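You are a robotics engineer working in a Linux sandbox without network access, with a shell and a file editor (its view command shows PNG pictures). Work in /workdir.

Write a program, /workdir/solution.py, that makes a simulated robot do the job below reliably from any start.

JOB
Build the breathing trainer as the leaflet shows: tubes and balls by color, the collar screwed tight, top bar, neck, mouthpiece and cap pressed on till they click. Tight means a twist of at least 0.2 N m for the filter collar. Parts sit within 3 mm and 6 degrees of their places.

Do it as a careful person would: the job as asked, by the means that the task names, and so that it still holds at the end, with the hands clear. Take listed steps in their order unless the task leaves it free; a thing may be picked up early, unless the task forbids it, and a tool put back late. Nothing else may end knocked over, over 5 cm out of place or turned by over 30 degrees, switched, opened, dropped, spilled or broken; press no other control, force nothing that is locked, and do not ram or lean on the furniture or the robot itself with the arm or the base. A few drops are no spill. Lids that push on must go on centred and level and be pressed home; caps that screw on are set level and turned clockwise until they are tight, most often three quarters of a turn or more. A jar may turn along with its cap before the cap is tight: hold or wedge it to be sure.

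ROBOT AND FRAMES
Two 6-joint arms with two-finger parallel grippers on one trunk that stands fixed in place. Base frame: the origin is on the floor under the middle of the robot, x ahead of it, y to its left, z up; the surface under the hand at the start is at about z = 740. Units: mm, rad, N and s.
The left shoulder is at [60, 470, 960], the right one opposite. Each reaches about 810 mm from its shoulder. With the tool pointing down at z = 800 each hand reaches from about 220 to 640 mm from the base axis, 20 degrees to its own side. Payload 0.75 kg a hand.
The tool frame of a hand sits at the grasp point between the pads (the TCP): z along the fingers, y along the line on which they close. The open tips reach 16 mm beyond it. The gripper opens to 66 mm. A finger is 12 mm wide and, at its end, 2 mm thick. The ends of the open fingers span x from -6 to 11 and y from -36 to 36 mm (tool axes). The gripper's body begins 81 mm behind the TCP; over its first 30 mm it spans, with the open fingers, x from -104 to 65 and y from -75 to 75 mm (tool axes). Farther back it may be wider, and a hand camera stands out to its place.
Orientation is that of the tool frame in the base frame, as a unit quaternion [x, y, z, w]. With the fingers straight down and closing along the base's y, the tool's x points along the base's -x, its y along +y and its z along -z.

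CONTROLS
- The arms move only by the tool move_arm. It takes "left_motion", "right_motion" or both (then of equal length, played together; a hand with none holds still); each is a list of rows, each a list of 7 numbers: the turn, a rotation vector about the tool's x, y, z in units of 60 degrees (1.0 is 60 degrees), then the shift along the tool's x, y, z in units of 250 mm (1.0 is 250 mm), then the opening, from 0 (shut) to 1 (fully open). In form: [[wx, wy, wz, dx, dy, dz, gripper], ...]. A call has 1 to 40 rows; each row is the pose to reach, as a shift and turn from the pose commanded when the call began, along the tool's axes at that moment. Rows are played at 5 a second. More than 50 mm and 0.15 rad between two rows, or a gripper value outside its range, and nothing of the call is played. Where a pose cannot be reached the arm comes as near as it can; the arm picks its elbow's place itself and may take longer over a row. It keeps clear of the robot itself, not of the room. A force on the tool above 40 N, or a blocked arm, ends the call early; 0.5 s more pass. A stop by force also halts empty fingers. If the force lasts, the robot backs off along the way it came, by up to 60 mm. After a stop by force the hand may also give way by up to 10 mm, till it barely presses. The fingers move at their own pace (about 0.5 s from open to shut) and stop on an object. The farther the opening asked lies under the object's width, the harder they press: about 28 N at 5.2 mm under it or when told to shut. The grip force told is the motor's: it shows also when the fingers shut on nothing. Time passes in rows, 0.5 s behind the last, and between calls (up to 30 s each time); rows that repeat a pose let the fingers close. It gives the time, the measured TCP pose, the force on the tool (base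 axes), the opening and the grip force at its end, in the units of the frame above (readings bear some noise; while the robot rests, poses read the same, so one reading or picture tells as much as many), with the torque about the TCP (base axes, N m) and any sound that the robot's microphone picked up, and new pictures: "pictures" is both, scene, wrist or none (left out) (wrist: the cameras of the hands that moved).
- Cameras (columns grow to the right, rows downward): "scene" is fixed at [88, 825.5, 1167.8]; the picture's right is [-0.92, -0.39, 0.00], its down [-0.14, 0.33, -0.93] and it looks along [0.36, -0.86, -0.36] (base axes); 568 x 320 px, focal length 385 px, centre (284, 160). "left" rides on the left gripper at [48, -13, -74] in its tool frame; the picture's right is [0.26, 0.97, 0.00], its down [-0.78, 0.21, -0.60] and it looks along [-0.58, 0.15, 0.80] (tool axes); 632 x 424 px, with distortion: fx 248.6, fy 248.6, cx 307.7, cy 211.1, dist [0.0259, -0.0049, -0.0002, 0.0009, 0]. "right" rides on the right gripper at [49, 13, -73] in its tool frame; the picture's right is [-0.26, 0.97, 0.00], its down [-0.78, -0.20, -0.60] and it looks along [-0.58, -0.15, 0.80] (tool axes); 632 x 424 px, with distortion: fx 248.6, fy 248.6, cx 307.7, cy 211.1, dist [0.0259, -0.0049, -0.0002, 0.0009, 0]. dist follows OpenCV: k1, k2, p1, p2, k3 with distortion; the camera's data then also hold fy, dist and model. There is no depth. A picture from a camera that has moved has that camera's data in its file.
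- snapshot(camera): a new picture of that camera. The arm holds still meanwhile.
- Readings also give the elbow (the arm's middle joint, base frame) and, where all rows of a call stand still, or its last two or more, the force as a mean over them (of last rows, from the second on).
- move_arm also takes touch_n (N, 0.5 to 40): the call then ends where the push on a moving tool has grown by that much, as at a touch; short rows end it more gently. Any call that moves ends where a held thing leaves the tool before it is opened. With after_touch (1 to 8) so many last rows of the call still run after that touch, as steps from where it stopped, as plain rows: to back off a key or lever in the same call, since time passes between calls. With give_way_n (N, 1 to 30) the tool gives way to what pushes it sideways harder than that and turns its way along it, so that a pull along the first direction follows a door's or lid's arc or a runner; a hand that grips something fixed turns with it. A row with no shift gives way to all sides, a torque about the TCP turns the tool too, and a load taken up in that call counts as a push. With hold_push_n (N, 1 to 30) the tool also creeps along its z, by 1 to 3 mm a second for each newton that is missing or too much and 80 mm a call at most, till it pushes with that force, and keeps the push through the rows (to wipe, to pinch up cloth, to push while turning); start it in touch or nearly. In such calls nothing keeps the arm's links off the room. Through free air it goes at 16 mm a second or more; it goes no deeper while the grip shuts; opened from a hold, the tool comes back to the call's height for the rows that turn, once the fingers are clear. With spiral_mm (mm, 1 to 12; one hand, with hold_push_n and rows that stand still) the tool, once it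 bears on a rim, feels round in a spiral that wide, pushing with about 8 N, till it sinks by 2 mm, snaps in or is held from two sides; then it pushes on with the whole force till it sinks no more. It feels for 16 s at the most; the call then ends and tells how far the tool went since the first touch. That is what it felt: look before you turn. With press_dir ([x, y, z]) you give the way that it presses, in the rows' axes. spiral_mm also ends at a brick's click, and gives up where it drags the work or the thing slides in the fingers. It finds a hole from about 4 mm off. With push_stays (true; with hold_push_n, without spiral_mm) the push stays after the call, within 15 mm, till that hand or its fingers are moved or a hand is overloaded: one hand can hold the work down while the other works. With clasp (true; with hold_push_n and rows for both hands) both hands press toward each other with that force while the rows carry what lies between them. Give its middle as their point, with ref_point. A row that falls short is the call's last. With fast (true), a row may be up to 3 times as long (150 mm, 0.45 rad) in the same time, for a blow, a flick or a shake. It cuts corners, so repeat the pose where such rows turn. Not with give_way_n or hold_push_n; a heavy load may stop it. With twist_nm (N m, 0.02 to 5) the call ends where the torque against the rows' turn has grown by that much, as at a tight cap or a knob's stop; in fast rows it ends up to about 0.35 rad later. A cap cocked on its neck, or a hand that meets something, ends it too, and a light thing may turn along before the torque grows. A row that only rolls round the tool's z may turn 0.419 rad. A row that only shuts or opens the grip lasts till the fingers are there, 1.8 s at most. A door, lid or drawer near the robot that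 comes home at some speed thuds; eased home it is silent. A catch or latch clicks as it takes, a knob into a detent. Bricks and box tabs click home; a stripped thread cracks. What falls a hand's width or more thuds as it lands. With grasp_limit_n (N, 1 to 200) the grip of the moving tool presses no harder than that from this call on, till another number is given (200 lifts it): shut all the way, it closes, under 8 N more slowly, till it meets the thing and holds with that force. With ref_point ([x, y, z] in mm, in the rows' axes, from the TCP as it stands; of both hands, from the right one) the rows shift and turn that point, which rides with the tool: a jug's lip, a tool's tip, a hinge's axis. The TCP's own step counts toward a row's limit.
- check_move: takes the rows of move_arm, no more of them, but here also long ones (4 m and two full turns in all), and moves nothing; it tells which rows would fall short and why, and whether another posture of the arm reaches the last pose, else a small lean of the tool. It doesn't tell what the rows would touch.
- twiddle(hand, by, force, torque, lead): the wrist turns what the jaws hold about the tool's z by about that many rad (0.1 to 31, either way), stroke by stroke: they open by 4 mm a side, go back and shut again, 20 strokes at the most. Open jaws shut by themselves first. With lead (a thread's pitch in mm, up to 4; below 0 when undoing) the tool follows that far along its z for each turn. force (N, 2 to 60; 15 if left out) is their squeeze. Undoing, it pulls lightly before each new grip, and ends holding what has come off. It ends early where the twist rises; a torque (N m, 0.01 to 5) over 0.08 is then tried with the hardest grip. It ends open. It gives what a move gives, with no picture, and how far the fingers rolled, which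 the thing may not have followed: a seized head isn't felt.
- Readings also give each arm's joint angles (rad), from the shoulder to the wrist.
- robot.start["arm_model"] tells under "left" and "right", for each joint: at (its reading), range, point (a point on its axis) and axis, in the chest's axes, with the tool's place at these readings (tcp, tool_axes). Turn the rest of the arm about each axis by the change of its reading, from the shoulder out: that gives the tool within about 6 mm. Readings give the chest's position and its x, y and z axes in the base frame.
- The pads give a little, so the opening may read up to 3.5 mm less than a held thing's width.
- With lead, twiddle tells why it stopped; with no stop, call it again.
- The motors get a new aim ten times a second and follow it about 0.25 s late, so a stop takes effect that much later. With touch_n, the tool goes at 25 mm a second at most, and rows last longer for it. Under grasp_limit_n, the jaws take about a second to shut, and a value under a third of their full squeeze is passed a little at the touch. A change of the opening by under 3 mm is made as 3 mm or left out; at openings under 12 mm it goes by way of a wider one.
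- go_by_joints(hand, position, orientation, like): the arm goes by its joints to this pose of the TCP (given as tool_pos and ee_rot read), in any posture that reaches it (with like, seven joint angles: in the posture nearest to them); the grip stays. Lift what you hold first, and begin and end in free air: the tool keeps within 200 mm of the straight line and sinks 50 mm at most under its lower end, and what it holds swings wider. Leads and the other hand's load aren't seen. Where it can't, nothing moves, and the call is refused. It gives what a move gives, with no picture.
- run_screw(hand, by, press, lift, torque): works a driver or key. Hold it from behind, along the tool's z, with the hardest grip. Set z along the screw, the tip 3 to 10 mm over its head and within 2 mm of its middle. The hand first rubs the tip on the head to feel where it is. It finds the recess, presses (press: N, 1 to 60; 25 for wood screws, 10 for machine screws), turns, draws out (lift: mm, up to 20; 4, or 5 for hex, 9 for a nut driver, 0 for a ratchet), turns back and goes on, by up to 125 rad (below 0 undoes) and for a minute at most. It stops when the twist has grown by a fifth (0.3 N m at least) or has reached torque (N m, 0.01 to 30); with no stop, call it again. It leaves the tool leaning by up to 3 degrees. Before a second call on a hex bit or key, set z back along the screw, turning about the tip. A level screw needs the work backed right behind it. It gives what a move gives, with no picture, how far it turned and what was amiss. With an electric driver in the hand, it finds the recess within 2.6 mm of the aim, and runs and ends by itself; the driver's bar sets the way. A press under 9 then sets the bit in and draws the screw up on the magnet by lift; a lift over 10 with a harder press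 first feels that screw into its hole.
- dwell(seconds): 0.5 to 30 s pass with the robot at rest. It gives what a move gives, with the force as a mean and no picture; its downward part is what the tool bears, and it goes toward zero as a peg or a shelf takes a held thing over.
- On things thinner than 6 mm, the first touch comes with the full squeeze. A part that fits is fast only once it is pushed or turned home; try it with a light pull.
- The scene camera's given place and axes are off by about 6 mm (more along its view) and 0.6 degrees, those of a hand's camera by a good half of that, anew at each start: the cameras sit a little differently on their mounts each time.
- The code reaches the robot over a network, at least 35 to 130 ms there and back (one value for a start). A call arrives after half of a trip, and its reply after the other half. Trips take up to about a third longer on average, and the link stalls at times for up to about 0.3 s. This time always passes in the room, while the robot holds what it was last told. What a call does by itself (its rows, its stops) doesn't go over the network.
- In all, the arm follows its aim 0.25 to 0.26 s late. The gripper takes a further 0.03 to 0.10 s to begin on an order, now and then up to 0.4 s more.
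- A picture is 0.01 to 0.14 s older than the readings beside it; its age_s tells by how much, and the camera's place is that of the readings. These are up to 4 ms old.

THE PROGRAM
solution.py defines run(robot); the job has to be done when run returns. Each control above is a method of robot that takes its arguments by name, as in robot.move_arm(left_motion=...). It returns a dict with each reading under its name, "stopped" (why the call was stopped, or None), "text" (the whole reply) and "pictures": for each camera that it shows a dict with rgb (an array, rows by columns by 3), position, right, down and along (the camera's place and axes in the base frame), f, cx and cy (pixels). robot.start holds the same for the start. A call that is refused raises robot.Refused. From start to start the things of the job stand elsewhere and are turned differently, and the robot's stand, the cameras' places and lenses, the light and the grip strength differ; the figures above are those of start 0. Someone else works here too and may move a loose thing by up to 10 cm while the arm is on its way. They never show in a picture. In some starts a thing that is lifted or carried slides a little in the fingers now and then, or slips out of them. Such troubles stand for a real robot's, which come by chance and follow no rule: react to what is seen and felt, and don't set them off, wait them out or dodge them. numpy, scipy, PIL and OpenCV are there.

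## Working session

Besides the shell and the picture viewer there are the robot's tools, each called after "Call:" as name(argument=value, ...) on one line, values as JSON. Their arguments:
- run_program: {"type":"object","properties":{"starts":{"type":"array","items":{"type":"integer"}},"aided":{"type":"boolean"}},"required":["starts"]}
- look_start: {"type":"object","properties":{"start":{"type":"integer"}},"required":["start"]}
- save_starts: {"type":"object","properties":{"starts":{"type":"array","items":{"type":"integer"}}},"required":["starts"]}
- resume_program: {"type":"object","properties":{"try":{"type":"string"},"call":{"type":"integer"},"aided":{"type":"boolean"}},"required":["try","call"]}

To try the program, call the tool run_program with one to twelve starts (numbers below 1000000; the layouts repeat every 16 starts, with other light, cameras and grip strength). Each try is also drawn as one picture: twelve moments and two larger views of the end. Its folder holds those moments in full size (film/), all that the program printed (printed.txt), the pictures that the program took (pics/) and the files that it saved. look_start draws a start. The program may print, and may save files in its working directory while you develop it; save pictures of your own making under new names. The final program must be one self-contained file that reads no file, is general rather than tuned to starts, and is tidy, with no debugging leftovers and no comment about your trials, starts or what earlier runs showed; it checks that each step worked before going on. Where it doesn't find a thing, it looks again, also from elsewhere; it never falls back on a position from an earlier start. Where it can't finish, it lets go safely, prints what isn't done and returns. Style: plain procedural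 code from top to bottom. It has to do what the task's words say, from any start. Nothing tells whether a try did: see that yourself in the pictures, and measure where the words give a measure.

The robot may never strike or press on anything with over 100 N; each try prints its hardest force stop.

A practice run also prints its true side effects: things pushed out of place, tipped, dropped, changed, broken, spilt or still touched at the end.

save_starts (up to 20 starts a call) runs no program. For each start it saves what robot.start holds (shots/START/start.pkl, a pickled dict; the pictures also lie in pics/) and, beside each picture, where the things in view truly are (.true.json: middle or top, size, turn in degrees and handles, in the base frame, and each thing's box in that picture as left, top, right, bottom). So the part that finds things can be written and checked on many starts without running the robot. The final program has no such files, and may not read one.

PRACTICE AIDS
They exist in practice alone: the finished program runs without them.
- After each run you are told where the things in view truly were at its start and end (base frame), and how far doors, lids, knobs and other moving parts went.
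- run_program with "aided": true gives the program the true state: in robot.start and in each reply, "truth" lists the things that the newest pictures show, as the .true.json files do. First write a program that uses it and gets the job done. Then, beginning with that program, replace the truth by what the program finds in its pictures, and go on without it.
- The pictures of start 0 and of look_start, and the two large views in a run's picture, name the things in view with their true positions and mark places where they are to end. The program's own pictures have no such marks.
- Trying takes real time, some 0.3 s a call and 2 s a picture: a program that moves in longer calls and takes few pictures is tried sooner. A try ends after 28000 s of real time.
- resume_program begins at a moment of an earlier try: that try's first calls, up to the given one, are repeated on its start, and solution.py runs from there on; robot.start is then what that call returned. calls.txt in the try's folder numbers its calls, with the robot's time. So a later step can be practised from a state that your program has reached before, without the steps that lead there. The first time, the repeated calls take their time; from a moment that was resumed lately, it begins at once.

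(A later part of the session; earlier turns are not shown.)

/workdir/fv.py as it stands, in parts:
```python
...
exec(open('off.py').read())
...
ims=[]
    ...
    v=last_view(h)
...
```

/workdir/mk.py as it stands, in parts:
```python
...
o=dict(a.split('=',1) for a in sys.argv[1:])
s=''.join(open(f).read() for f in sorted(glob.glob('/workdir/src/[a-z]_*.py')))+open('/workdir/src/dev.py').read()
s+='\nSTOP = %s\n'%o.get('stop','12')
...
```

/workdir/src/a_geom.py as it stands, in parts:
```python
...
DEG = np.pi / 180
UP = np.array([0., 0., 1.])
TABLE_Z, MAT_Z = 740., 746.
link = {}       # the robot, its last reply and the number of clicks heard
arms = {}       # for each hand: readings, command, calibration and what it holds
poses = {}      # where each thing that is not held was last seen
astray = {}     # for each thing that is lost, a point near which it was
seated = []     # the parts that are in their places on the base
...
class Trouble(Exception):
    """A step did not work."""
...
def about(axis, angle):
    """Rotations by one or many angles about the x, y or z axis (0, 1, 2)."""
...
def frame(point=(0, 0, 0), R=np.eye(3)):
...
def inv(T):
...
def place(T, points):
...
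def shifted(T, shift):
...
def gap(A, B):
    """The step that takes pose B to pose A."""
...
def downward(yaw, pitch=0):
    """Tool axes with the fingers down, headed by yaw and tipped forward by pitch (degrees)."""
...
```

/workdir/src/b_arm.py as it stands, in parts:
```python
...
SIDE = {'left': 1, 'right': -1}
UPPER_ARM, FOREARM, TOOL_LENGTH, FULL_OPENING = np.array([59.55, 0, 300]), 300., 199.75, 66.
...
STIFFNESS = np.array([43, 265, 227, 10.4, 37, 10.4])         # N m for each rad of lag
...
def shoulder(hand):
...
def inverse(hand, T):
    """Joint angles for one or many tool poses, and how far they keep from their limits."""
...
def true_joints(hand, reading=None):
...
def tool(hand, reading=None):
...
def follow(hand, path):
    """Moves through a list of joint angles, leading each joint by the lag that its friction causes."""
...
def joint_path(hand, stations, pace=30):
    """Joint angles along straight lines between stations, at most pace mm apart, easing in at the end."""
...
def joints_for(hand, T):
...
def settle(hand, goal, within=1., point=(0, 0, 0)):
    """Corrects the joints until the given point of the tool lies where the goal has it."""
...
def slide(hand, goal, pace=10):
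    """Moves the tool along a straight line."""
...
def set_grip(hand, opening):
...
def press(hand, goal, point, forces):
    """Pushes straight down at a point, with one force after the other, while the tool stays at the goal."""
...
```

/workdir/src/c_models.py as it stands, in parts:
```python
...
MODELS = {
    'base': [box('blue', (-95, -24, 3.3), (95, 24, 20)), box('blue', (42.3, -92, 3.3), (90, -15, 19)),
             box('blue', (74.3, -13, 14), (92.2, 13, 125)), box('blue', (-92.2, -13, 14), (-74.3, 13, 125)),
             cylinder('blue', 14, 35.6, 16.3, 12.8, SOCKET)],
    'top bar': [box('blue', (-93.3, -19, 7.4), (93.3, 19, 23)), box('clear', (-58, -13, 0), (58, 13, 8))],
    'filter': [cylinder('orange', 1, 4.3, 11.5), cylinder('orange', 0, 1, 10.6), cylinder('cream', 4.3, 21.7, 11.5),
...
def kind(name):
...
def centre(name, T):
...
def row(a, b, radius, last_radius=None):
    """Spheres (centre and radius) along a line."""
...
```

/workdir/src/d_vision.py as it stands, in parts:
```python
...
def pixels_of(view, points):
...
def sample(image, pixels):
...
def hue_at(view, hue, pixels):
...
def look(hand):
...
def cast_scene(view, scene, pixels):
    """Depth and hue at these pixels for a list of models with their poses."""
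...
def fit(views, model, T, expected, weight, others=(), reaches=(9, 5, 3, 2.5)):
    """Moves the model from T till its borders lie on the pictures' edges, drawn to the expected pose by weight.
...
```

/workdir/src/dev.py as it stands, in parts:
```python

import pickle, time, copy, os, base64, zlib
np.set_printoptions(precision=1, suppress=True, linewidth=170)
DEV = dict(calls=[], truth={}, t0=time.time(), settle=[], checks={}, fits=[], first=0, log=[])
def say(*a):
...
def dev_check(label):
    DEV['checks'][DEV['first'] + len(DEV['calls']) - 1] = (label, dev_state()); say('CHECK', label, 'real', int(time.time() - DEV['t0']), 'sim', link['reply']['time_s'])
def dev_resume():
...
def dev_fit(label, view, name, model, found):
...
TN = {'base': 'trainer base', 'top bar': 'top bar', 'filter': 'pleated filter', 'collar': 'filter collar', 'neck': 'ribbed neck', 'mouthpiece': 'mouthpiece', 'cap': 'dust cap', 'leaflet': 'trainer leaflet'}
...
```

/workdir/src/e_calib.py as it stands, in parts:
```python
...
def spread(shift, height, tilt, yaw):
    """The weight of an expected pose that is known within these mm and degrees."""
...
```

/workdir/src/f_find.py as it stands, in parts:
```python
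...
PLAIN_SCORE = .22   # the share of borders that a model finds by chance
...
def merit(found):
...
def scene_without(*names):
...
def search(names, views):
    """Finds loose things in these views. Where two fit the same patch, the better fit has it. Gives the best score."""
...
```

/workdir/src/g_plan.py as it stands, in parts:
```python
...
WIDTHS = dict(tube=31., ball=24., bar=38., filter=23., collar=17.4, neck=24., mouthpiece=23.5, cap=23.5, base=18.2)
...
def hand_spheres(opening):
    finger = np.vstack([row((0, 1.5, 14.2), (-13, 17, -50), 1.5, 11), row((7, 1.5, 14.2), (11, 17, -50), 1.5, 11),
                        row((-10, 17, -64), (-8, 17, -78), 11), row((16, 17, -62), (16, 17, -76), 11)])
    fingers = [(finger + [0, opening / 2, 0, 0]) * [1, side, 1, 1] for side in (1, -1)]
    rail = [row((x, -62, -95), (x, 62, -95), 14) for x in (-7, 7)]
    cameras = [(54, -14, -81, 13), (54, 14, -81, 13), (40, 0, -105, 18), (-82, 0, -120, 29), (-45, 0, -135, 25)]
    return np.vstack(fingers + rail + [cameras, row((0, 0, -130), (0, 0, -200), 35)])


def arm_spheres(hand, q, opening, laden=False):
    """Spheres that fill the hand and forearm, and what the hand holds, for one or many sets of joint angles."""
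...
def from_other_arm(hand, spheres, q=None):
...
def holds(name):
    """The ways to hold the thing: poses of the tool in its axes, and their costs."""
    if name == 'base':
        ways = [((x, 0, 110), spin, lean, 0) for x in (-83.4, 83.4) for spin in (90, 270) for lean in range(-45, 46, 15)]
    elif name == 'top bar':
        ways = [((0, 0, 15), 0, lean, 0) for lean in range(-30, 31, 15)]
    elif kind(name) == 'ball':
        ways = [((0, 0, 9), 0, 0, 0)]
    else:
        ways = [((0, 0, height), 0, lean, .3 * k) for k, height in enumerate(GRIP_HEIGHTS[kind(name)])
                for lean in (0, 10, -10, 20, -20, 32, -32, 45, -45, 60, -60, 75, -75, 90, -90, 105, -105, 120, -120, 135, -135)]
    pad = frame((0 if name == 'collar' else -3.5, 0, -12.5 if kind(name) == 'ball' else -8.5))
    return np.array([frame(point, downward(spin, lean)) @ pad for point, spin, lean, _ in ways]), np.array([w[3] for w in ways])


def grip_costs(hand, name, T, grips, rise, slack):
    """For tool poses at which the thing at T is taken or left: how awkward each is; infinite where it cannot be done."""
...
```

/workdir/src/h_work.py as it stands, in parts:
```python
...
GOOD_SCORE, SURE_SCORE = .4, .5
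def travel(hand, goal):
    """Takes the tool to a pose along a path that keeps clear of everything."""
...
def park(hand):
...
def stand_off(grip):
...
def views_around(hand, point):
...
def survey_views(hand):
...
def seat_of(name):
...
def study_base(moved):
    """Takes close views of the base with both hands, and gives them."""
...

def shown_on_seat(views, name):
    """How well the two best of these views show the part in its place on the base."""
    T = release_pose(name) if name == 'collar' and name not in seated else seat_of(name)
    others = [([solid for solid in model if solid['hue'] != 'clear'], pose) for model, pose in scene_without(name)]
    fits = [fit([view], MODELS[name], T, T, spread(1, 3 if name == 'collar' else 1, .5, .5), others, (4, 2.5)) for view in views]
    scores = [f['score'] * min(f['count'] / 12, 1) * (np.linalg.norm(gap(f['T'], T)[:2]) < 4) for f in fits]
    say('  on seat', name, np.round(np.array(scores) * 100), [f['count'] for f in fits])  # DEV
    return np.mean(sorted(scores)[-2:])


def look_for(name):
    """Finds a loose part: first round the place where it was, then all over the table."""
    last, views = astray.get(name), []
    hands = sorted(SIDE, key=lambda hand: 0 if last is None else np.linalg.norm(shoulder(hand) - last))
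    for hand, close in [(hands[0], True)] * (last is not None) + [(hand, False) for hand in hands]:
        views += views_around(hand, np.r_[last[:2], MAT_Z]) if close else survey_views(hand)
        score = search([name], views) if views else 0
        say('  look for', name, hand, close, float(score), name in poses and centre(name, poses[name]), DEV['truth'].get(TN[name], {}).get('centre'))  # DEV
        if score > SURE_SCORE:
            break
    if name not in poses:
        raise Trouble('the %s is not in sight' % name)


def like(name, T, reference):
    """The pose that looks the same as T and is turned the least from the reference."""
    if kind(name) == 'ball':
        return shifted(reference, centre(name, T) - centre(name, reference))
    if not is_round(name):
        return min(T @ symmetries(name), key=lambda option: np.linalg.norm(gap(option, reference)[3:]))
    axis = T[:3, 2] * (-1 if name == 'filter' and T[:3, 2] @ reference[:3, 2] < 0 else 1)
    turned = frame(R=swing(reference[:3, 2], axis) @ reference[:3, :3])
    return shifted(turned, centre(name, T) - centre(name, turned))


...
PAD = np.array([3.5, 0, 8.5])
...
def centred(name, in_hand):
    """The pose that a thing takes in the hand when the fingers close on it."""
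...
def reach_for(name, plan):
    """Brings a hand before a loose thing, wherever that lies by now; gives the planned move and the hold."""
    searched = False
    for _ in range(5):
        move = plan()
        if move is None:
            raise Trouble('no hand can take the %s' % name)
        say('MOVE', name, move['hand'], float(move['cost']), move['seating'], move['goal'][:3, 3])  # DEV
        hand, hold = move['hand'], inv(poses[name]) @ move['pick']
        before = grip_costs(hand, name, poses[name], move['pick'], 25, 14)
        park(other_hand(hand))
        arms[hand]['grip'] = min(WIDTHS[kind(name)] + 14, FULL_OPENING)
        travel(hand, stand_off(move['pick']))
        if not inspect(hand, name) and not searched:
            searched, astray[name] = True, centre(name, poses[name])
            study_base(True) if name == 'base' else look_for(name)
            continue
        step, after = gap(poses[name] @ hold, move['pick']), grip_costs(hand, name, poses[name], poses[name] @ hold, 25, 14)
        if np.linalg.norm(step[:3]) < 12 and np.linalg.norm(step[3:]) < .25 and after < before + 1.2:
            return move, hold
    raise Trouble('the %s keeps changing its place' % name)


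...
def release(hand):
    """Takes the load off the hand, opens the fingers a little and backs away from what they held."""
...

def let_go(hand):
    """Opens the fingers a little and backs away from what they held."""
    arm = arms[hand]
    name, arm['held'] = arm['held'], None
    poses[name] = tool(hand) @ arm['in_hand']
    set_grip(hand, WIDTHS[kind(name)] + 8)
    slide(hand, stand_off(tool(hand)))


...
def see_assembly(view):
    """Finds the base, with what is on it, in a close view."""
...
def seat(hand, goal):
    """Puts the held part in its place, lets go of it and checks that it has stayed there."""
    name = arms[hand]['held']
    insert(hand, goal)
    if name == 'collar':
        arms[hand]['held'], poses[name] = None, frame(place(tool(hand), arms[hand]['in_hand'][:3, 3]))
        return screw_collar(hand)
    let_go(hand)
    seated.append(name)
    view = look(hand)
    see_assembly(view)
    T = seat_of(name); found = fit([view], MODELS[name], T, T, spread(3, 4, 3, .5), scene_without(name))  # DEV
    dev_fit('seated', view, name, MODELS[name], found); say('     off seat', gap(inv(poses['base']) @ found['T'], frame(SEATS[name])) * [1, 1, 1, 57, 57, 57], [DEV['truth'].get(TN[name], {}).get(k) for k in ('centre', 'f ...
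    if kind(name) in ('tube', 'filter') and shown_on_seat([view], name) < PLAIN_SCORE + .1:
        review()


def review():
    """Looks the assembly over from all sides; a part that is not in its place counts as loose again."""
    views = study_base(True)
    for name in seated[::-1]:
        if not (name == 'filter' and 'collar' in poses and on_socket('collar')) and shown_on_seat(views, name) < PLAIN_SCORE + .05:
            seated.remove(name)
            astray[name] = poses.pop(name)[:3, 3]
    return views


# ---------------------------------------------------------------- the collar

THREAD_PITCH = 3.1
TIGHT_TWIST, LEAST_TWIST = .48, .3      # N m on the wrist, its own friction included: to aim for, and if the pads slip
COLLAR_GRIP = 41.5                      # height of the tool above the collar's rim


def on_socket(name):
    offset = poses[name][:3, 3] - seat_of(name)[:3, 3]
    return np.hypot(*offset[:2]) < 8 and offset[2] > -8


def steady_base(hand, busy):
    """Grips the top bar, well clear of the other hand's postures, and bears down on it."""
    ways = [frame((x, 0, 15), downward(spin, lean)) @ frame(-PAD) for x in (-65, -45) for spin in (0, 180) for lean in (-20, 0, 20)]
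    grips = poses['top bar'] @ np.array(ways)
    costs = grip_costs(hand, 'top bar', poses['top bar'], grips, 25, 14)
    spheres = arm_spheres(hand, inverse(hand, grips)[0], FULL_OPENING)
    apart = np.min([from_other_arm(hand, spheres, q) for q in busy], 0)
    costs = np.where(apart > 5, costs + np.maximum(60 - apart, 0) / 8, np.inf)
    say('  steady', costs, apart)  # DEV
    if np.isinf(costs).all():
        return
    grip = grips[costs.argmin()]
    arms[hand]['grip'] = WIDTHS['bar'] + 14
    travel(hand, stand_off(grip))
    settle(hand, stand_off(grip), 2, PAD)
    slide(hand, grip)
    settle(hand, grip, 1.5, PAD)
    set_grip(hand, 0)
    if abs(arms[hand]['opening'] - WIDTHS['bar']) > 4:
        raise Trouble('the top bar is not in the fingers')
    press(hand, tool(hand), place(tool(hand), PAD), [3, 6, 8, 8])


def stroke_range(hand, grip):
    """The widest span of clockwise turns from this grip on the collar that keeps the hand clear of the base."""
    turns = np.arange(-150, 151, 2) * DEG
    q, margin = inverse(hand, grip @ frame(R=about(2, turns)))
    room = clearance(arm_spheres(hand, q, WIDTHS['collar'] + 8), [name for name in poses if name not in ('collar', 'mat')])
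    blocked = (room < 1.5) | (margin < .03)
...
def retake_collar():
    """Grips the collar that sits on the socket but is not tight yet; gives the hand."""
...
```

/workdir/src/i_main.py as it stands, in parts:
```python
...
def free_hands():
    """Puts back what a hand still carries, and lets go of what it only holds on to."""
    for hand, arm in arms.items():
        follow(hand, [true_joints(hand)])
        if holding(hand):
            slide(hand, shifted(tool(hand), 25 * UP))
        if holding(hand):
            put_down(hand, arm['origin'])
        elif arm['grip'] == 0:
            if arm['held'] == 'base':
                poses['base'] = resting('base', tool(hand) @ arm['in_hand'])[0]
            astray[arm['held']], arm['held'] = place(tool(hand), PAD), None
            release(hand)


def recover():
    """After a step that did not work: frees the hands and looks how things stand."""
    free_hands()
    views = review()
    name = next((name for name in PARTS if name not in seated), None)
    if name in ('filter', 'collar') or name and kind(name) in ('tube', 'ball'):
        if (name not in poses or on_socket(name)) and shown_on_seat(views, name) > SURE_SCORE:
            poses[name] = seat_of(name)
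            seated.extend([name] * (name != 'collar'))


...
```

```bash
cd /workdir && python - <<'E'
import re
s=open('src/h_work.py').read()
i=s.index('# ---------------------------------------------------------------- the collar')
s=s[:i]+'''# ---------------------------------------------------------------- the collar

THREAD_PITCH = 3.3
TIGHT_TWIST, LEAST_TWIST = .48, .3              # N m on the wrist, its friction included: to aim for, and if the pads slip
WIDE_TURN, NARROW_TURN = 104 * DEG, 22 * DEG    # to either side; only in a wide turn does the hand pass over the top bar
PASSING_HEIGHT = 74.                            # of the tool above the base's foot, for that
COLLAR_GRIP, HIGHEST_GRIP = 42., 46.5           # of the tool above the collar's rim


def on_socket(name):
    offset = poses[name][:3, 3] - seat_of(name)[:3, 3]
    return np.hypot(*offset[:2]) < 8 and offset[2] > -8


def steady_base(hand, busy):
    """Grips the top bar, well clear of the other hand's postures, and bears down on it."""
    ways = [frame((x, 0, 15), downward(spin, lean)) @ frame(-PAD) for x in (-65, -45) for spin in (0, 180) for lean in (-20, 0, 20)]
    grips = poses['top bar'] @ np.array(ways)
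    costs = grip_costs(hand, 'top bar', poses['top bar'], grips, 25, 14)
    spheres = arm_spheres(hand, inverse(hand, grips)[0], FULL_OPENING)
    apart = np.min([from_other_arm(hand, spheres, q) for q in busy], 0)
    costs = np.where(apart > 5, costs + np.maximum(60 - apart, 0) / 8, np.inf)
    say('  steady', costs, apart)  # DEV
    if np.isinf(costs).all():
        return
    grip = grips[costs.argmin()]
    arms[hand]['grip'] = WIDTHS['bar'] + 14
    travel(hand, stand_off(grip))
    settle(hand, stand_off(grip), 2, PAD)
    slide(hand, grip)
    settle(hand, grip, 1.5, PAD)
    set_grip(hand, 0)
    if abs(arms[hand]['opening'] - WIDTHS['bar']) > 4:
        raise Trouble('the top bar is not in the fingers')
    press(hand, tool(hand), place(tool(hand), PAD), [3, 6, 8, 8])


def grip_collar(hand, R, lowest):
    """Opens the fingers, turns the tool to the axes R, finds the collar and grips its spigot, with the tool no lower than given."""
    set_grip(hand, WIDTHS['collar'] + 8)
    above = poses['collar'][:3, 3] + (HIGHEST_GRIP + 5) * UP
    follow(hand, joint_path(hand, [true_joints(hand)] + [joints_for(hand, frame(above, axes)) for axes in (tool(hand)[:3, :3], R)]))
    view = look(hand)
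    starts = [shifted(poses['collar'], rise * UP) for rise in (0, 4, -4)]
    found = max((fit([view], MODELS['collar'], T, T, spread(2, 2, .5, .5), scene_without('collar')) for T in starts), key=merit)
    dev_fit('collar', view, 'collar', MODELS['collar'], found); say('  truth', [DEV['truth'].get(TN['collar'], {}).get(k) for k in ('centre', 'yaw', 'foot_top_z')], DEV['truth'].get(TN['base'], {}).get('yaw'))  # DEV
    if merit(found) < GOOD_SCORE:
        raise Trouble('the collar is not on the socket')
    poses['collar'] = frame(found['T'][:3, 3])
    x, y, z = found['T'][:3, 3]
    settle(hand, frame((x, y, max(z + COLLAR_GRIP, lowest)), R), .8, PAD)
    set_grip(hand, 0)


def twist(hand):
    """The wrist's clockwise torque, from how far it lags behind its command."""
    return -SIDE[hand] * (arms[hand]['command'] - arms[hand]['reading'])[5] * STIFFNESS[5]


def turn_collar(hand, sweep, step):
    """One clockwise stroke that follows the thread down; tells whether it met a firm twist."""
    in_hand, twists = centred('collar', inv(tool(hand)) @ poses['collar']), [0] * 3
    start = tool(hand) @ in_hand
    for angle in np.linspace(0, sweep, 2 + int(sweep / step))[1:]:
        goal = frame(start[:3, 3] - angle / (2 * np.pi) * THREAD_PITCH * UP, about(2, -angle) @ start[:3, :3])
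        press(hand, goal @ inv(in_hand), start[:3, 3], [3])
        twists.append(twist(hand))
        say('   turn', int(angle / DEG), gap(tool(hand), goal @ inv(in_hand)) * [1, 1, 1, 57, 57, 57], link['reply'][hand + '_ft_torque'], link['reply']['left_ft_torque'][2], arms[hand]['opening'], 'twist', float(twists[-1]), 'z', float(tool(hand)[2, 3] - poses['base'][2, 3]))  # DEV
        if abs(arms[hand]['opening'] - WIDTHS['collar']) > 4:
            raise Trouble('the collar is not in the fingers')
        firm = twists[-1] >= TIGHT_TWIST or min(twists[-4:]) >= LEAST_TWIST
        if firm:
            break
    poses['collar'] = frame(place(tool(hand), in_hand[:3, 3]))
    follow(hand, [true_joints(hand)])
    return firm


def screw_collar():
    """The left hand holds the base while the right hand turns the collar: in wide strokes, then in narrow ones till it is tight."""
    facing = about(2, np.arctan2(poses['base'][1, 0], poses['base'][0, 0])) @ downward(90)
    park('left')
    arms['right']['grip'] = WIDTHS['collar'] + 8
    travel('right', frame(seat_of('collar')[:3, 3] + 95 * UP, facing))
    see_assembly(look('right'))
    poses['collar'] = frame(np.r_[seat_of('collar')[:2, 3], poses['collar'][2, 3]])
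    passing = poses['base'][2, 3] + PASSING_HEIGHT
    grips = frame(np.r_[seat_of('collar')[:2, 3], passing], facing @ about(2, np.linspace(-WIDE_TURN, WIDE_TURN, 9)))
    steady_base('left', inverse('right', grips)[0])
    wide = True
    for _ in range(30):
        wide = wide and poses['collar'][2, 3] + HIGHEST_GRIP > passing
        half, step, lowest = (WIDE_TURN, 20 * DEG, passing) if wide else (NARROW_TURN, 8 * DEG, 0)
        grip_collar('right', facing @ about(2, -half), lowest)
        if turn_collar('right', 2 * half, step):
            if not wide:
                break
            wide = False
    else:
        raise Trouble('the collar does not get tight')
    say('  collar ends', poses['collar'][:3, 3] - seat_of('collar')[:3, 3])  # DEV
    if poses['collar'][2, 3] > seat_of('collar')[2, 3] + 5:
        raise Trouble('the collar is stuck')
    seated.append('collar')
    if arms['left']['grip'] == 0:
        release('left')
    park('left')
    release('right')
    see_assembly(look('right'))
    say('  truth', [DEV['truth'].get(TN['collar'], {}).get(k) for k in ('centre', 'yaw', 'foot_top_z')], DEV['truth'].get(TN['base'], {}).get('yaw'))  # DEV
'''
s=s.replace('''    if name == 'collar':
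        arms[hand]['held'], poses[name] = None, frame(place(tool(hand), arms[hand]['in_hand'][:3, 3]))
        return screw_collar(hand)
    let_go(hand)
    seated.append(name)
''','''    let_go(hand)
    if name == 'collar':
        return
    seated.append(name)
''')
a=s.index('def shown_on_seat'); b=s.index('def like(')
s=s[:a]+'''def shown(view, name, T, others):
    """How well a view shows the thing at T among others: by its borders, and a ball, which has few, by its colour."""
    if kind(name) == 'ball':
        disc = np.c_[np.indices((9, 9)).reshape(2, -1).T * 2 - 8, np.zeros(81)] @ view['T'][:3, :3].T
        pixels = pixels_of(view, centre(name, T) + disc)[None]
        hues = [cast_scene(view, scene, pixels)[1] for scene in (others, others + [(MODELS[name], T)])]
        telling = (hues[0] != hues[1]) * sample(view['free'], pixels)
        return .7 * (hue_at(view, MODELS[name][0]['hue'], pixels) * telling).sum() / max(telling.sum(), 25)
    found = fit([view], MODELS[name], T, T, spread(1, 3 if name == 'collar' else 1.5, .5, .5), others, (4, 2.5))
    return found['score'] * min(found['count'] / 12, 1) * (np.linalg.norm(gap(found['T'], T)[:2]) < 4)


def shown_on_seat(views, name):
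    """How well the two best of these views show the part in its place on the base."""
    T = shifted(seat_of(name), 5 * UP * (name == 'collar' and name not in seated))
    others = [([solid for solid in model if solid['hue'] != 'clear'], pose) for model, pose in scene_without(name)]
    scores = [shown(view, name, T, others) for view in views]
    say('  on seat', name, np.round(np.array(scores) * 100))  # DEV
    return np.mean(sorted(scores)[-2:])


def look_for(name):
    """Looks for a loose part, first round the place where it was, then all over the table; gives how well it was seen."""
    last, views = astray.get(name), []
    hands = sorted(SIDE, key=lambda hand: 0 if last is None else np.linalg.norm(shoulder(hand) - last))
    for hand, close in [(hands[0], True)] * (last is not None) + [(hand, False) for hand in hands]:
        views += views_around(hand, np.r_[last[:2], MAT_Z]) if close else survey_views(hand)
        score = search([name], views)
        say('  look for', name, hand, close, float(score), name in poses and centre(name, poses[name]), DEV['truth'].get(TN[name], {}).get('centre'))  # DEV
        if score > SURE_SCORE:
            break
    return score


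'''+s[b:]
s=s.replace('''            study_base(True) if name == 'base' else look_for(name)
            continue
''','''            if name == 'base':
                study_base(True)
            elif not look_for(name):
                raise Trouble('the %s is not in sight' % name)
            continue
''')
a=s.index('def review'); b=s.index('# ---------------------------------------------------------------- the collar')
s=s[:a]+'''def review():
    """Looks the assembly over from all sides. A part that is seen not in its place but elsewhere counts as loose again."""
    views = study_base(True)
    for name in seated[::-1]:
        covered = name == 'filter' and 'collar' in poses and on_socket('collar')
        if not covered and shown_on_seat(views, name) < PLAIN_SCORE + .05:
            astray[name] = seat_of(name)[:3, 3]
            if look_for(name) > GOOD_SCORE:
                seated.remove(name)
            else:
                poses[name] = seat_of(name)
                print('The %s is seen neither in its place nor elsewhere' % name)
    return views


'''+s[b:]
open('src/h_work.py','w').write(s)
s=open('src/i_main.py').read()
s=s.replace('''    if name not in poses:
        look_for(name)
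    if name == 'collar' and on_socket(name):
        return screw_collar(retake_collar())
''','''    if name not in poses and not look_for(name):
        raise Trouble('the %s is not in sight' % name)
    if name == 'collar' and on_socket(name):
        return screw_collar()
''')
s=s.replace('''            astray[arm['held']], arm['held'] = place(tool(hand), PAD), None
''','''            elif arm['held']:
                astray[arm['held']] = place(tool(hand), PAD)
            arm['held'] = None
''')
s=s.replace('''            poses[name] = seat_of(name)
            seated.extend([name] * (name != 'collar'))
''','''            poses[name] = shifted(seat_of(name), 5 * UP * (name == 'collar'))
            seated.extend([name] * (name != 'collar'))
''')
open('src/i_main.py','w').write(s)
s=open('src/g_plan.py').read()
s=s.replace("rail = [row((x, -62, -95), (x, 62, -95), 14) for x in (-7, 7)]","rail = [row((x, -62, z), (x, 62, z), 14) for x, z in ((0, -87), (-7, -97), (7, -97))]")
open('src/g_plan.py','w').write(s)
s=open('src/dev.py').read()
s=s.replace("'real', int(time.time() - DEV['t0']),","'real', int(time.time() - DEV['t0']), 'cpu', int(time.process_time()), 'MB', resource.getrusage(0).ru_maxrss // 1000,").replace("import pickle,","import resource, pickle,")
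open('src/dev.py','w').write(s)
E
cat pl.out; ./mk.py resume=runs/018_start20:407
```

```text
33 44 l15.8(29/112>29/-102) | base [-40. -12.] -80 c6.4 | yellow tube:2 | filter:r3.3(9/-108>10/0) | collar:2 | neck:r3.8(0/33>0/66) r3.3(45/-48>45/-140) r0.5(0/-5>0/-134)
16 74 l3.2(14/-32>14/104) | base [-30.  12.] -29 c1.0 | red tube:l7.0(21/11>21/-11) r4.0(46/-118>44/-123) l0.0(0/4>0/14) | filter:r3.3(9/1>9/104) | neck:2 | mouthpiece:r3.5(0/6>0/78) r3.4(45/-143>44/36) r0.6(0/3>0/-5)
18 49 r5.8(0/-9>0/-11) | base [-30.  36.] -10 c2.9 | red tube:2 | collar:2 | neck:2 | mouthpiece:r3.5(0/-8>0/94) r3.4(45/141>44/35) r0.6(0/0>0/0)
19 61 l8.8(15/40>15/92) | base [-60. -12.] -59 c4.2 | yellow tube:l7.2(33/21>29/-130) l3.4(45/142>44/54) l0.0(0/0>0/4) | filter:r3.1(0/0>0/38) | neck:r3.4(0/-4>0/66) r3.0(45/131>44/39) r0.2(0/-5>0/38) | mouthpiece:r4.8(0/43>0/-80) r3.8(45/140>44/40) r1.0(0/-5>0/-125)
['collar'] 8
```

Call:
resume_program(try="018_start20", call=407, aided=true)

```text
start 20: the program ran to its end; ended at 1433 s after 302 calls; force stops 0; side effects: none; picture: runs/019_start20/film.png
truly, at the start (base frame, mm): trainer base middle [337.0, 24.0, 807.0], turned -21.0 degrees; red banded tube middle [612.0, 204.0, 792.0], turned 159.0 degrees; red float ball middle [441.0, 171.0, 758.0], turned -49.0 degrees; yellow banded tube middle [622.0, 146.0, 755.0], turned 86.0 degrees; yellow float ball middle [428.0, 339.0, 758.0], turned -134.0 degrees; green banded tube middle [619.0, 290.0, 755.0], turned -87.0 degrees; green float ball middle [450.0, 243.0, 758.0], turned 167.0 degrees; pleated filter middle [575.0, -284.0, 751.0], turned -100.0 degrees; top bar middle [340.0, 235.0, 757.0], turned -90.0 degrees; filter collar middle [557.0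, -161.0, 763.0], turned -8.0 degrees; ribbed neck middle [541.0, -352.0, 752.0], turned 142.0 degrees; mouthpiece middle [444.0, -124.0, 758.0], turned -62.0 degrees; dust cap middle [387.0, -214.0, 755.0], turned -43.0 degrees; trainer board middle [420.0, 30.0, 745.0], turned -90.0 degrees
truly, at the end (base frame, mm): trainer base middle [355.0, 21.0, 808.0], turned -36.0 degrees; red banded tube middle [339.0, 75.0, 818.0], turned 142.0 degrees; red float ball middle [339.0, 75.0, 778.0], turned -53.0 degrees; yellow banded tube middle [375.0, 50.0, 818.0], turned 8.0 degrees; yellow float ball middle [374.0, 50.0, 778.0], turned -168.0 degrees; green banded tube middle [410.0, 23.0, 818.0], turned 97.0 degrees; green float ball middle [410.0, 23.0, 778.0], turned 146.0 degrees; top bar middle [375.0, 49.0, 876.0], turned -38.0 degrees; filter collar middle [388.0, -45.0, 789.0], turned 42.0 degrees; ribbed neck middle [388.0, -45.0, 831.0], turned 90.0 degrees; mouthpiece middle [388.0, -45.0, 873.0], turned -108.0 degrees; dust cap middle [388.0, -45.0, 886.0], turned -22.0 degrees
left to do: []
```

```bash
cd /workdir; cat pl.out | tail -9; grep -v "slid\|moved\|fit sight" runs/019_start20/log.txt | cut -c1-170 | awk '/turn/{n++; if (n<45 && n%4) next} {print}' | head -190
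```

```text
21 63 l14.2(0/-26>0/-50) | base [-30.  36.] -20 c7.1 | red tube:l7.1(33/31>33/-139) l3.6(46/130>44/37) l0.0(0/5>0/21) | filter:2 | collar:2 | neck:r2.9(0/7>0/72) r2.8(45/141>44/-34) r0.0(0/-3>0/-22) | mouthpiece:2
20 106 l6.8(1/-48>0/-73) | base [-40.  12.] -40 c3.3 | yellow tube:l7.0(21/21>15/-114) l2.9(45/141>44/44) l0.0(0/-5>0/-1) | green tube:l5.8(21/11>15/-105) l3.4(45/141>44/44) l0.5(10/-7>10/-2) | yellow ball:2 | filter:r6.1(15/38>15/102) r5.2(45/-143>44/-35) r2.5(0/2>0/-27) | collar:2 | neck:2 | mouthpiece:r4.2(0/14>0/-101) r3.4(45/-143>44/36) r0.6(0/2>0/2)
24 55 l8.6(0/-3>0/-84) | base [-50.   0.] -49 c4.3 | yellow tube:2 | neck:2 | mouthpiece:r4.8(15/-17>15/-110) r3.4(45/141>44/36) r0.6(0/3>0/-3) | cap:2
23 75 l8.4(15/-47>15/92) | base [-60. -24.] -59 c4.0 | yellow tube:l9.0(21/14>15/-120) l4.5(46/123>44/54) l0.0(0/6>0/4) | yellow ball:2 | filter:r4.9(20/2>20/-10) | collar:2 | neck:2 | mouthpiece:r4.4(15/-3>14/-101) r3.6(45/-137>44/40) r0.7(0/-4>0/68)
27 64 r6.8(15/-38>15/-15) | base [-30.  36.] -10 c3.2 | yellow tube:2 | filter:r5.7(15/-32>14/61) r5.3(45/37>45/-144) r2.6(0/-4>0/-29) | mouthpiece:r3.5(0/29>0/-93) r3.4(45/-141>44/-36) r0.6(0/-4>0/0)
28 49 l11.4(45/105>44/-57) | base [-60. -12.] -59 c4.0 | filter:r3.2(0/0>0/-4) r3.1(0/-4>0/39) | collar:2 | neck:2 | mouthpiece:r8.6(0/-112>0/100) r4.0(45/-137>44/40) r1.2(0/-4>0/129) | cap:2
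30 49 r25.2(15/107>15/55) | base [-20.  36.] -90 c12.3 | red tube:l5.5(20/-157>19/122) | yellow tube:2 | red ball:l3.1(14/-35>14/2) | yellow ball:l3.5(15/-3>14/5) | green ball:l5.5(0/51>14/43) r3.2(14/43>14/4) | collar:2 | neck:2 | mouthpiece:r3.5(0/9>0/93) r3.4(45/141>44/-36) r0.6(0/-4>0/-6)
10 45 r7.3(15/-145>15/9) | base [-30.  -0.] -30 c3.4 | yellow tube:2 | top bar:2 | neck:r2.9(0/23>0/-84) r2.8(45/-140>44/36) r0.0(0/6>0/7)
13 29 l9.1(18/29>15/93) | base [-60.  24.] -58 c4.3 | top bar:2 | collar:2 | neck:r3.1(0/9>0/61) r2.8(45/135>44/34) r0.0(0/4>0/7)
[407] MOVE collar right 0.02 True [385.6 -48.8 778.8]
[409]   fit inspect collar score 0.8 73 err [-5.4 -2.4  1.2] tilt 0 0
[412]   fit at grip collar score 0.89 76 err [-5.5 -3.   0.7] tilt 0 0
[413]   grip 16.4 32.9
[416]   fit held collar score 0.9 68 err [-4.9 -2.7  0.6] tilt 0 0
[416]   fit assembly base score 0.46 242 err [-3.9 -2.2 -1.3] tilt 0 0
[418]   fit held collar score 0.9 69 err [-4.1 -3.5  0.2] tilt 0 0
[418]   fit assembly base score 0.49 222 err [-3.3 -2.4 -1.4] tilt 0 0
[427]   lowered [-0.4 -0.   2.8] [-1.3, -1.0, -0.5]
[428]   tried [-0.3  0.   1.8] [2.1, 1.9, 0.3]
[430] CHECK ['collar'] 8 real 1357 cpu 4 MB 117 sim 933.8
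[432]   fit assembly base score 0.45 338 err [-3.7 -1.9 -1.4] tilt 0 0
[432]   steady [inf inf 5.9 6.  inf inf inf inf inf inf inf inf] [-26.8  -6.   14.9  21.5  -9.3 -28.4 -32.5 -25.8  -5.1   3.5 -19.7 -34.5]
[442]   fit collar collar score 0.91 74 err [-3.3 -2.5  1.4] tilt 0 0
[442]   truth [[391.0, -46.0, 797.0], -128.0, [778.0, 816.0]] -36.0
[455]    turn 75 [-1.1 -0.5 -0.2 -0.   0.2  0.2] [0.06, 0.26, 0.03] 0.0 16.4 twist 0.05 z 77.04
[459]    turn 151 [-2.4 -0.5 -0.2  0.   0.4  0.6] [0.34, -0.16, 0.01] -0.19 16.4 twist 0.11 z 76.31
[467]   fit collar collar score 0.91 74 err [-3.4 -2.8  2.1] tilt 0 0
[467]   truth [[390.0, -45.0, 795.0], 25.0, [776.0, 815.0]] -36.0
[477]    turn 18 [-0.9  0.1 -0.4  0.1  0.1  0.9] [-0.23, 0.02, 0.07] -0.07 16.4 twist 0.17 z 73.31
[481]    turn 94 [-1.8  0.2  0.3  0.   0.2  0.5] [0.01, 0.21, 0.01] -0.07 16.4 twist 0.09 z 73.31
[485]    turn 170 [-2.2  0.9 -0.1 -0.1  0.3  0.5] [-0.01, 0.24, 0.01] -0.02 16.4 twist 0.08 z 72.24
[492]   fit collar collar score 0.91 76 err [-3.6 -3.   0.5] tilt 0 0
[492]   truth [[389.0, -45.0, 794.0], 178.0, [774.0, 813.0]] -36.0
[500]    turn 37 [-0.2 -0.1 -0.2 -0.2  0.   0.5] [0.03, 0.04, 0.03] -0.09 16.4 twist 0.08 z 73.31
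[504]    turn 113 [-0.7  0.1 -0.1 -0.1  0.2  0.6] [0.02, 0.13, 0.03] -0.04 16.4 twist 0.11 z 72.72
[508]    turn 189 [-1.2  1.2 -0.2  0.1  0.3  0.5] [-0.04, 0.12, 0.03] -0.09 16.4 twist 0.1 z 71.91
[514]   fit collar collar score 0.91 75 err [-4.  -2.8  0.8] tilt 0 0
[514]   truth [[389.0, -45.0, 792.0], -29.0, [773.0, 811.0]] -36.0
[519]    turn 56 [ 0.2  0.  -0.  -0.   0.1  0.3] [-0.17, 0.32, 0.05] 0.05 16.2 twist 0.07 z 73.28
[523]    turn 132 [-0.5  0.1 -0.4  0.   0.2  0.5] [-0.15, 0.26, 0.04] -0.02 16.2 twist 0.1 z 72.19
[527]    turn 208 [ 0.  -0.1  0.3  0.2 -0.1  0.3] [-0.33, 0.28, 0.05] 0.04 16.2 twist 0.07 z 72.19
[532]   fit collar collar score 0.9 73 err [-3.5 -2.6  0.9] tilt 0 0
[532]   truth [[389.0, -45.0, 790.0], 123.0, [771.0, 809.0]] -36.0
[540]    turn 18 [-0.2 -0.3  0.2 -0.   0.   0.2] [0.02, 0.05, 0.01] -0.02 16.4 twist 0.04 z 74.4
[541]    turn 37 [-0.4 -0.2  0.3  0.   0.   0.4] [0.02, 0.09, 0.02] -0.03 16.4 twist 0.08 z 74.4
[542]    turn 56 [-0.7 -0.6 -0.  -0.1  0.1  0.5] [0.17, 0.05, 0.04] -0.07 16.4 twist 0.09 z 73.86
[543]    turn 75 [-1.4 -1.   0.4 -0.2  0.3  0.7] [0.21, -0.2, 0.05] -0.1 16.4 twist 0.14 z 74.15
[544]    turn 94 [-1.5  0.   0.1 -0.1  0.1  2.1] [-0.21, 0.05, 0.29] -0.01 16.4 twist 0.35 z 73.64
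[545]    turn 113 [-1.6 -0.7 -0.3 -0.1  0.2  1.7] [0.07, -0.18, 0.22] -0.05 16.4 twist 0.31 z 73.08
[546]    turn 132 [-1.5 -0.5 -0.1 -0.1  0.2  2. ] [0.04, -0.05, 0.25] -0.03 16.4 twist 0.35 z 73.08
[547]    turn 151 [-1.8 -0.3  0.1 -0.1  0.2  2.4] [-0.08, 0.07, 0.3] -0.01 16.4 twist 0.43 z 73.08
[551]   fit collar collar score 0.8 72 err [-3.7 -3.2  1.1] tilt 0 0
[551]   truth [[388.0, -45.0, 789.0], 42.0, [770.0, 809.0]] -36.0
[554]    turn 7 [ 0.5  0.3  0.9  0.1 -0.2  1.6] [-0.24, 0.19, 0.17] 0.09 16.4 twist 0.28 z 69.98
[555]    turn 14 [-0.2  0.8  0.9  0.1 -0.2  2.9] [-0.1, 0.03, 0.38] 0.02 16.4 twist 0.5 z 69.98
[556]   collar ends [-2.3  1.5  4.2]
[564]   fit assembly base score 0.51 275 err [-2.8 -0.7 -0.7] tilt 0 0
[564]   truth [[389.0, -45.0, 789.0], 42.0, [770.0, 809.0]] -36.0
[564] CHECK ['collar'] 9 real 2078 cpu 8 MB 124 sim 1141.8
[564] MOVE neck right 4.96 False [ 326. -177.  746.]
[566]   fit inspect neck score 0.38 86 err [-10.4  -7.5  -1.3] tilt 88 90
[569]   fit at grip neck score 0.17 79 err [-10.5  -7.3  -1.2] tilt 88 90
[572]   grip 22.8 32.9
[575]   fit held neck score 0.39 55 err [-5.5 -2.1 -2.9] tilt 1 2
[579] CHECK ['neck'] 9 real 2140 cpu 15 MB 124 sim 1180.0
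[579] MOVE neck right 0.01 True [385.6 -46.2 793.6]
[581]   fit inspect neck score 0.64 58 err [-5.2 -2.8  0.6] tilt 0 0
[584]   fit at grip neck score 0.7 98 err [-5.9 -3.1  1. ] tilt 1 0
[586]   grip 22.8 33.2
[589]   fit held neck score 0.46 77 err [-4.8 -3.5  0.8] tilt 2 2
[589]   fit assembly base score 0.58 267 err [-3.1 -1.3 -0.9] tilt 0 0
[591]   fit held neck score 0.45 77 err [-4.5 -3.9 -0.1] tilt 0 2
[591]   fit assembly base score 0.57 306 err [-3.2 -1.9 -1.3] tilt 0 0
[600]   lowered [1.  0.9 3.7] [1.0, 1.1, 4.3]
[601]   tried [0.3 1.5 3.9] [3.4, 5.5, 4.5]
[602]   press 10 [-0.   1.   3.3  0.3 -0.2  0.1] [1.1, 1.2, 9.9] 22.8
[603]    ! None ['heard: snap']
[603]   press 15 [-0.7  0.7  2.2  0.1 -0.3  0.3] [1.0, 2.0, 15.4] 22.8
[604]   unloaded [-0.7 -0.5  2.1 -0.  -0.1  0.3] [0.8, 0.6, 2.8]
[607]   fit assembly base score 0.59 343 err [-3.2 -0.9 -0.3] tilt 0 0
[607]   fit seated neck score 0.5 55 err [-4.8 -2.9  3.8] tilt 1 0
[607]      off seat [-0.1 -0.9  5.1  1.7 -0.3  0. ] [[389.0, -45.0, 831.0], [795.0, 867.0], 0]
[607] CHECK ['neck'] 10 real 2232 cpu 18 MB 128 sim 1225.8
[607] MOVE mouthpiece right 3.91 False [ 310.8 -168.2  757.8]
[609]   fit inspect mouthpiece score 0.83 94 err [-4.9 -3.5 -0.4] tilt 89 90
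[612]   fit at grip mouthpiece score 0.79 130 err [-5.2 -3.4 -0.8] tilt 89 90
[615]   grip 23.0 32.6
[618]   fit held mouthpiece score 0.72 82 err [-5.9 -2.6 -0.9] tilt 90 90
[623] CHECK ['mouthpiece'] 10 real 2297 cpu 25 MB 130 sim 1263.1
[623] MOVE mouthpiece right 3.42 False [ 326. -177.  746.]
[625]   fit inspect mouthpiece score 0.55 79 err [-3.5 -4.8 -0.2] tilt 89 90
[628]   fit at grip mouthpiece score 0.31 83 err [-4.1 -5.3 -0.3] tilt 88 90
[631]   grip 22.8 33.2
[635]   fit held mouthpiece score 0.71 55 err [-5.5 -2.2 -0.3] tilt 0 1
[641] CHECK ['mouthpiece'] 10 real 2360 cpu 29 MB 131 sim 1300.9
[641] MOVE mouthpiece right 0.66 True [385.6 -46.6 853.7]
[643]   fit inspect mouthpiece score 0.92 62 err [-5.6 -3.1  0.8] tilt 0 0
[646]   fit at grip mouthpiece score 0.9 108 err [-6.  -3.9  0.1] tilt 0 0
[649]   grip 23.0 32.8
[652]   fit held mouthpiece score 0.71 63 err [-4.2 -2.8  0.7] tilt 0 1
[652]   fit assembly base score 0.51 256 err [-3.4 -1.2 -0.9] tilt 0 0
[654]   fit held mouthpiece score 0.71 64 err [-3.7 -2.4  0.1] tilt 0 1
[654]   fit assembly base score 0.54 266 err [-3.5 -1.  -1.3] tilt 0 0
[660]   lowered [1.4 0.4 8.2] [-7.0, -9.1, 0.9]
[661]   tried [1.5 0.5 7.6] [-0.4, -2.1, 7.6]
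[662]    ! None ['heard: snap']
[662]   press 10 [ 0.8 -0.3  2.8 -0.1 -0.1 -0.2] [-4.0, -6.1, 7.9] 22.8
[663]   unloaded [ 1.1  0.   2.9  0.  -0.2 -0.2] [2.8, 3.1, 3.3]
[666]   fit assembly base score 0.56 339 err [-3.1 -1.1 -0.3] tilt 0 0
[666]   fit seated mouthpiece score 0.77 59 err [-4.3 -3.1  1.5] tilt 1 2
[666]      off seat [ 0.1 -0.4  3.3 -1.5 -0.1 -0. ] [[390.0, -44.0, 873.0], [855.0, 891.0], 2]
[666] CHECK ['mouthpiece'] 11 real 2451 cpu 34 MB 134 sim 1344.6
[666] MOVE cap right 0.69 True [385.6 -47.1 874.6]
[668]   fit inspect cap score 0.9 43 err [-5.3 -3.3  0.3] tilt 0 0
[671]   fit at grip cap score 0.77 77 err [-5.9 -3.6 -0.5] tilt 0 0
[673]   grip 22.4 33.0
[676]   fit held cap score 0.94 36 err [-3.7 -2.5  0.7] tilt 0 2
[676]   fit assembly base score 0.56 281 err [-2.7 -0.9  0.6] tilt 0 0
[678]   fit held cap score 0.95 37 err [-4.  -2.6  0.5] tilt 0 2
[678]   fit assembly base score 0.58 285 err [-3.2 -1.6  0.3] tilt 0 0
[687]   lowered [0.4 0.5 3.2] [-2.9, -4.3, 0.1]
[688]   tried [0.6 0.8 2.6] [-0.6, 1.4, 4.1]
[689]    ! None ['heard: snap']
[689]   press 10 [ 0.4 -0.1  0.6  0.1 -0.2 -0.4] [-2.5, -3.5, 8.3] 22.2
[690]   unloaded [-0.7  0.1  1.2 -0.  -0.1 -0.4] [-5.3, -6.7, -3.8]
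[693]   fit assembly base score 0.63 344 err [-3.5 -1.4  1. ] tilt 0 0
[693]   fit seated cap score 0.98 40 err [-3.3 -2.7  1.4] tilt 1 1
[693]      off seat [-0.  -0.3  1.7  1.  -0.   0. ] [[388.0, -45.0, 886.0], [876.0, 895.0], 1]
[706]   on seat cap [88. 86. 95. 92. 91.  0.]
[706]   on seat mouthpiece [41. 48. 27. 47. 62.  0.]
[706]   on seat neck [30. 50. 27. 45. 69. 36.]
[706]   on seat collar [91. 83. 82. 88. 97. 69.]
[706]   on seat top bar [84. 61. 66. 89. 80. 94.]
[706]   on seat green ball [55. 45.  0.  0.  0.  0.]
[706]   on seat yellow ball [64. 69.  0.  0.  0.  0.]
[706]   on seat red ball [66. 70.  0.  0.  0.  0.]
[706]   on seat green tube [70. 70.  0.  0.  0.  0.]
[706]   on seat yellow tube [83. 63.  0.  0.  0.  0.]
[706]   on seat red tube [63. 76.  0.  0.  0.  0.]
[706] CHECK ['cap'] 12 real 2589 cpu 43 MB 204 sim 1422.6
```

```bash
cd /workdir && export OMP_NUM_THREADS=1 OPENBLAS_NUM_THREADS=1; for r in 018_start20 013_start10 013_start0 013_start2 014_start13 014_start10; do echo $r; awk '/MOVE top bar/,/off seat/' runs/$r/log.txt | grep -v "press\|moved\|slid" | cut -c1-130 | head -24; done; python fv.py 019_start20 566,569,575,591 1.25 2>&1 | tail -3
```

```text
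018_start20
[289] MOVE top bar left 0.58 True [374.4  40.3 863.3]
[292]   fit inspect top bar score 0.68 149 err [-4.2  0.9 -2.6] tilt 2 0
[295]   fit at grip top bar score 0.73 187 err [-4.4  0.9 -2.1] tilt 1 0
[297]   grip 36.8 33.2
[300]   fit assembly base score 0.71 221 err [-3.3 -2.  -0.3] tilt 0 0
[302]   fit held top bar score 0.71 174 err [ 0.5 -5.6 -1.2] tilt 3 2
[302]   fit assembly base score 0.93 27 err [-2.5 -2.6 -0.1] tilt 0 0
[304]   fit held top bar score 0.78 175 err [ 2.  -5.5 -1.1] tilt 0 1
[304]   fit assembly base score 0.94 30 err [-2.1 -2.2 -0.2] tilt 0 0
[307]   lowered [ 1.1 -1.1  5.5] [-1.1, 1.0, 4.1]
[308]   tried [ 0.6 -1.   5.5] [0.2, 0.9, 2.1]
[310]   fit held top bar score 0.78 173 err [ 1.8 -6.2 -1.4] tilt 2 1
[310]   fit assembly base score 0.95 29 err [-2.1 -2.3 -0.1] tilt 0 0
[312]   fit held top bar score 0.78 171 err [ 1.2 -6.7 -1.8] tilt 0 1
[312]   fit assembly base score 0.92 31 err [-3.  -2.4 -0.1] tilt 0 0
[316]   lowered [ 0.4 -1.1  5.1] [2.7, -5.1, 6.3]
[317]   tried [ 0.2 -0.8  5. ] [-2.0, 2.1, 1.3]
[319]   fit held top bar score 0.8 175 err [ 1.5 -6.3 -2. ] tilt 2 1
[319]   fit assembly base score 0.97 27 err [-2.3 -2.  -0.2] tilt 0 0
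[321]   fit held top bar score 0.79 173 err [ 2.6 -6.2 -1.1] tilt 0 1
[321]   fit assembly base score 0.96 33 err [-1.5 -2.3 -0.1] tilt 0 0
[326]   lowered [ 1.8 -2.   2.5] [4.7, -7.6, 3.8]
[327]   tried [ 1.5 -0.5  1.5] [1.4, -3.0, -0.9]
[331]    ! None ['heard: snap']
013_start10
[209] MOVE top bar left 0.54 True [371.5  38.7 865.1]
[211]   fit inspect top bar score 0.89 163 err [ 1.1  1.7 -0.7] tilt 0 0
[214]   fit at grip top bar score 0.91 210 err [ 0.1  2.  -1.7] tilt 0 0
[218]   grip 36.7 33.0
[221]   fit assembly base score 0.61 249 err [2.4 1.3 1.2] tilt 0 0
[223]   fit held top bar score 0.66 155 err [ 2.2  1.7 -1.6] tilt 1 0
[223]   fit assembly base score 0.92 75 err [2.6 0.2 0.5] tilt 0 0
[225]   fit held top bar score 0.67 156 err [ 2.   2.5 -1. ] tilt 0 2
[225]   fit assembly base score 0.93 69 err [2.5 0.  0.1] tilt 0 0
[234]   lowered [0.2 0.5 2.3] [1.2, -0.4, -1.6]
[235]   tried [-0.   0.4  2.3] [3.9, -5.0, 0.4]
[241]    ! None ['heard: snap']
[242]   unloaded [ 0.2  2.3 -1.6  0.3  0.4  0.4] [-2.3, 3.1, -3.6]
[245]   fit assembly base score 0.79 134 err [2.  1.4 0.2] tilt 0 0
[245]   fit seated top bar score 0.83 98 err [ 2.   2.3 -2.1] tilt 1 0
[245]      off seat [ 0.5  0.2 -1.4 -0.9 -0.2  0.1] [[370.0, 38.0, 876.0], [864.0, 887.0], 0]
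013_start0
013_start2
014_start13
[215] MOVE top bar left 0.98 True [408.9  56.5 863.3]
[217]   fit inspect top bar score 0.63 159 err [-1.1  5.5 -0.2] tilt 0 0
[220]   fit at grip top bar score 0.75 218 err [-1.5  5.  -1. ] tilt 0 0
[223]   grip 37.0 32.9
[226]   fit assembly base score 0.67 209 err [ 2.5  3.6 -0.2] tilt 0 0
[228]   fit held top bar score 0.85 177 err [ 1.1  5.9 -0.2] tilt 0 1
[228]   fit assembly base score 0.88 29 err [2.2 3.  0. ] tilt 0 0
[230]   fit held top bar score 0.85 178 err [ 1.3  5.8 -1.2] tilt 0 1
[230]   fit assembly base score 0.79 30 err [ 2.4  3.3 -0.1] tilt 0 0
[232]   lowered [ 0.4 -1.  -0.4] [-1.6, 0.5, -1.4]
[233]   tried [-0.2 -0.3 -0.9] [-4.8, 5.5, -2.1]
[241]   unloaded [ 0.  -0.5  0.3  0.   0.1 -0. ] [-6.0, 7.0, -2.8]
[244]   fit assembly base score 0.89 114 err [ 2.5  4.2 -0.4] tilt 0 0
[244]   fit seated top bar score 0.95 148 err [ 1.3  6.7 -0.3] tilt 0 0
[244]      off seat [ 0.6 -0.1 -0.2 -0.3 -0.4 -0. ] [[408.0, 50.0, 875.0], [864.0, 887.0], 0]
014_start10
[223] MOVE top bar left 0.58 True [370.5  34.3 864.8]
[225]   fit inspect top bar score 0.88 159 err [ 0.3  1.5 -1. ] tilt 0 0
[228]   fit at grip top bar score 0.93 210 err [-0.9  1.9 -2.2] tilt 0 0
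[229]   grip 36.7 33.1
[232]   fit assembly base score 0.73 249 err [1.6 0.4 0.6] tilt 0 0
[234]   fit held top bar score 0.66 152 err [ 2.5  0.5 -0.8] tilt 1 1
[234]   fit assembly base score 0.96 65 err [ 1.1 -0.5  0.3] tilt 0 0
[236]   fit held top bar score 0.72 164 err [ 3.1 -0.4 -1.5] tilt 0 1
[236]   fit assembly base score 0.91 78 err [ 1.2 -0.9 -0.2] tilt 0 0
[241]   lowered [1.6 0.3 0.4] [6.1, -6.2, 3.9]
[242]   tried [ 0.9 -0.   0.9] [3.7, -4.9, 0.6]
[247]    ! None ['heard: snap']
[248]   unloaded [-0.5  0.6 -0.7  0.2  0.2  0.3] [-3.1, 3.5, -3.7]
[251]   fit assembly base score 0.83 141 err [ 1.5  0.1 -0.6] tilt 0 0
[251]   fit seated top bar score 0.81 101 err [ 1.6  1.1 -2.6] tilt 1 0
[251]      off seat [-0.5  0.1 -0.9 -0.6 -0.2  0. ] [[367.0, 35.0, 876.0], [864.0, 887.0], 0]
```

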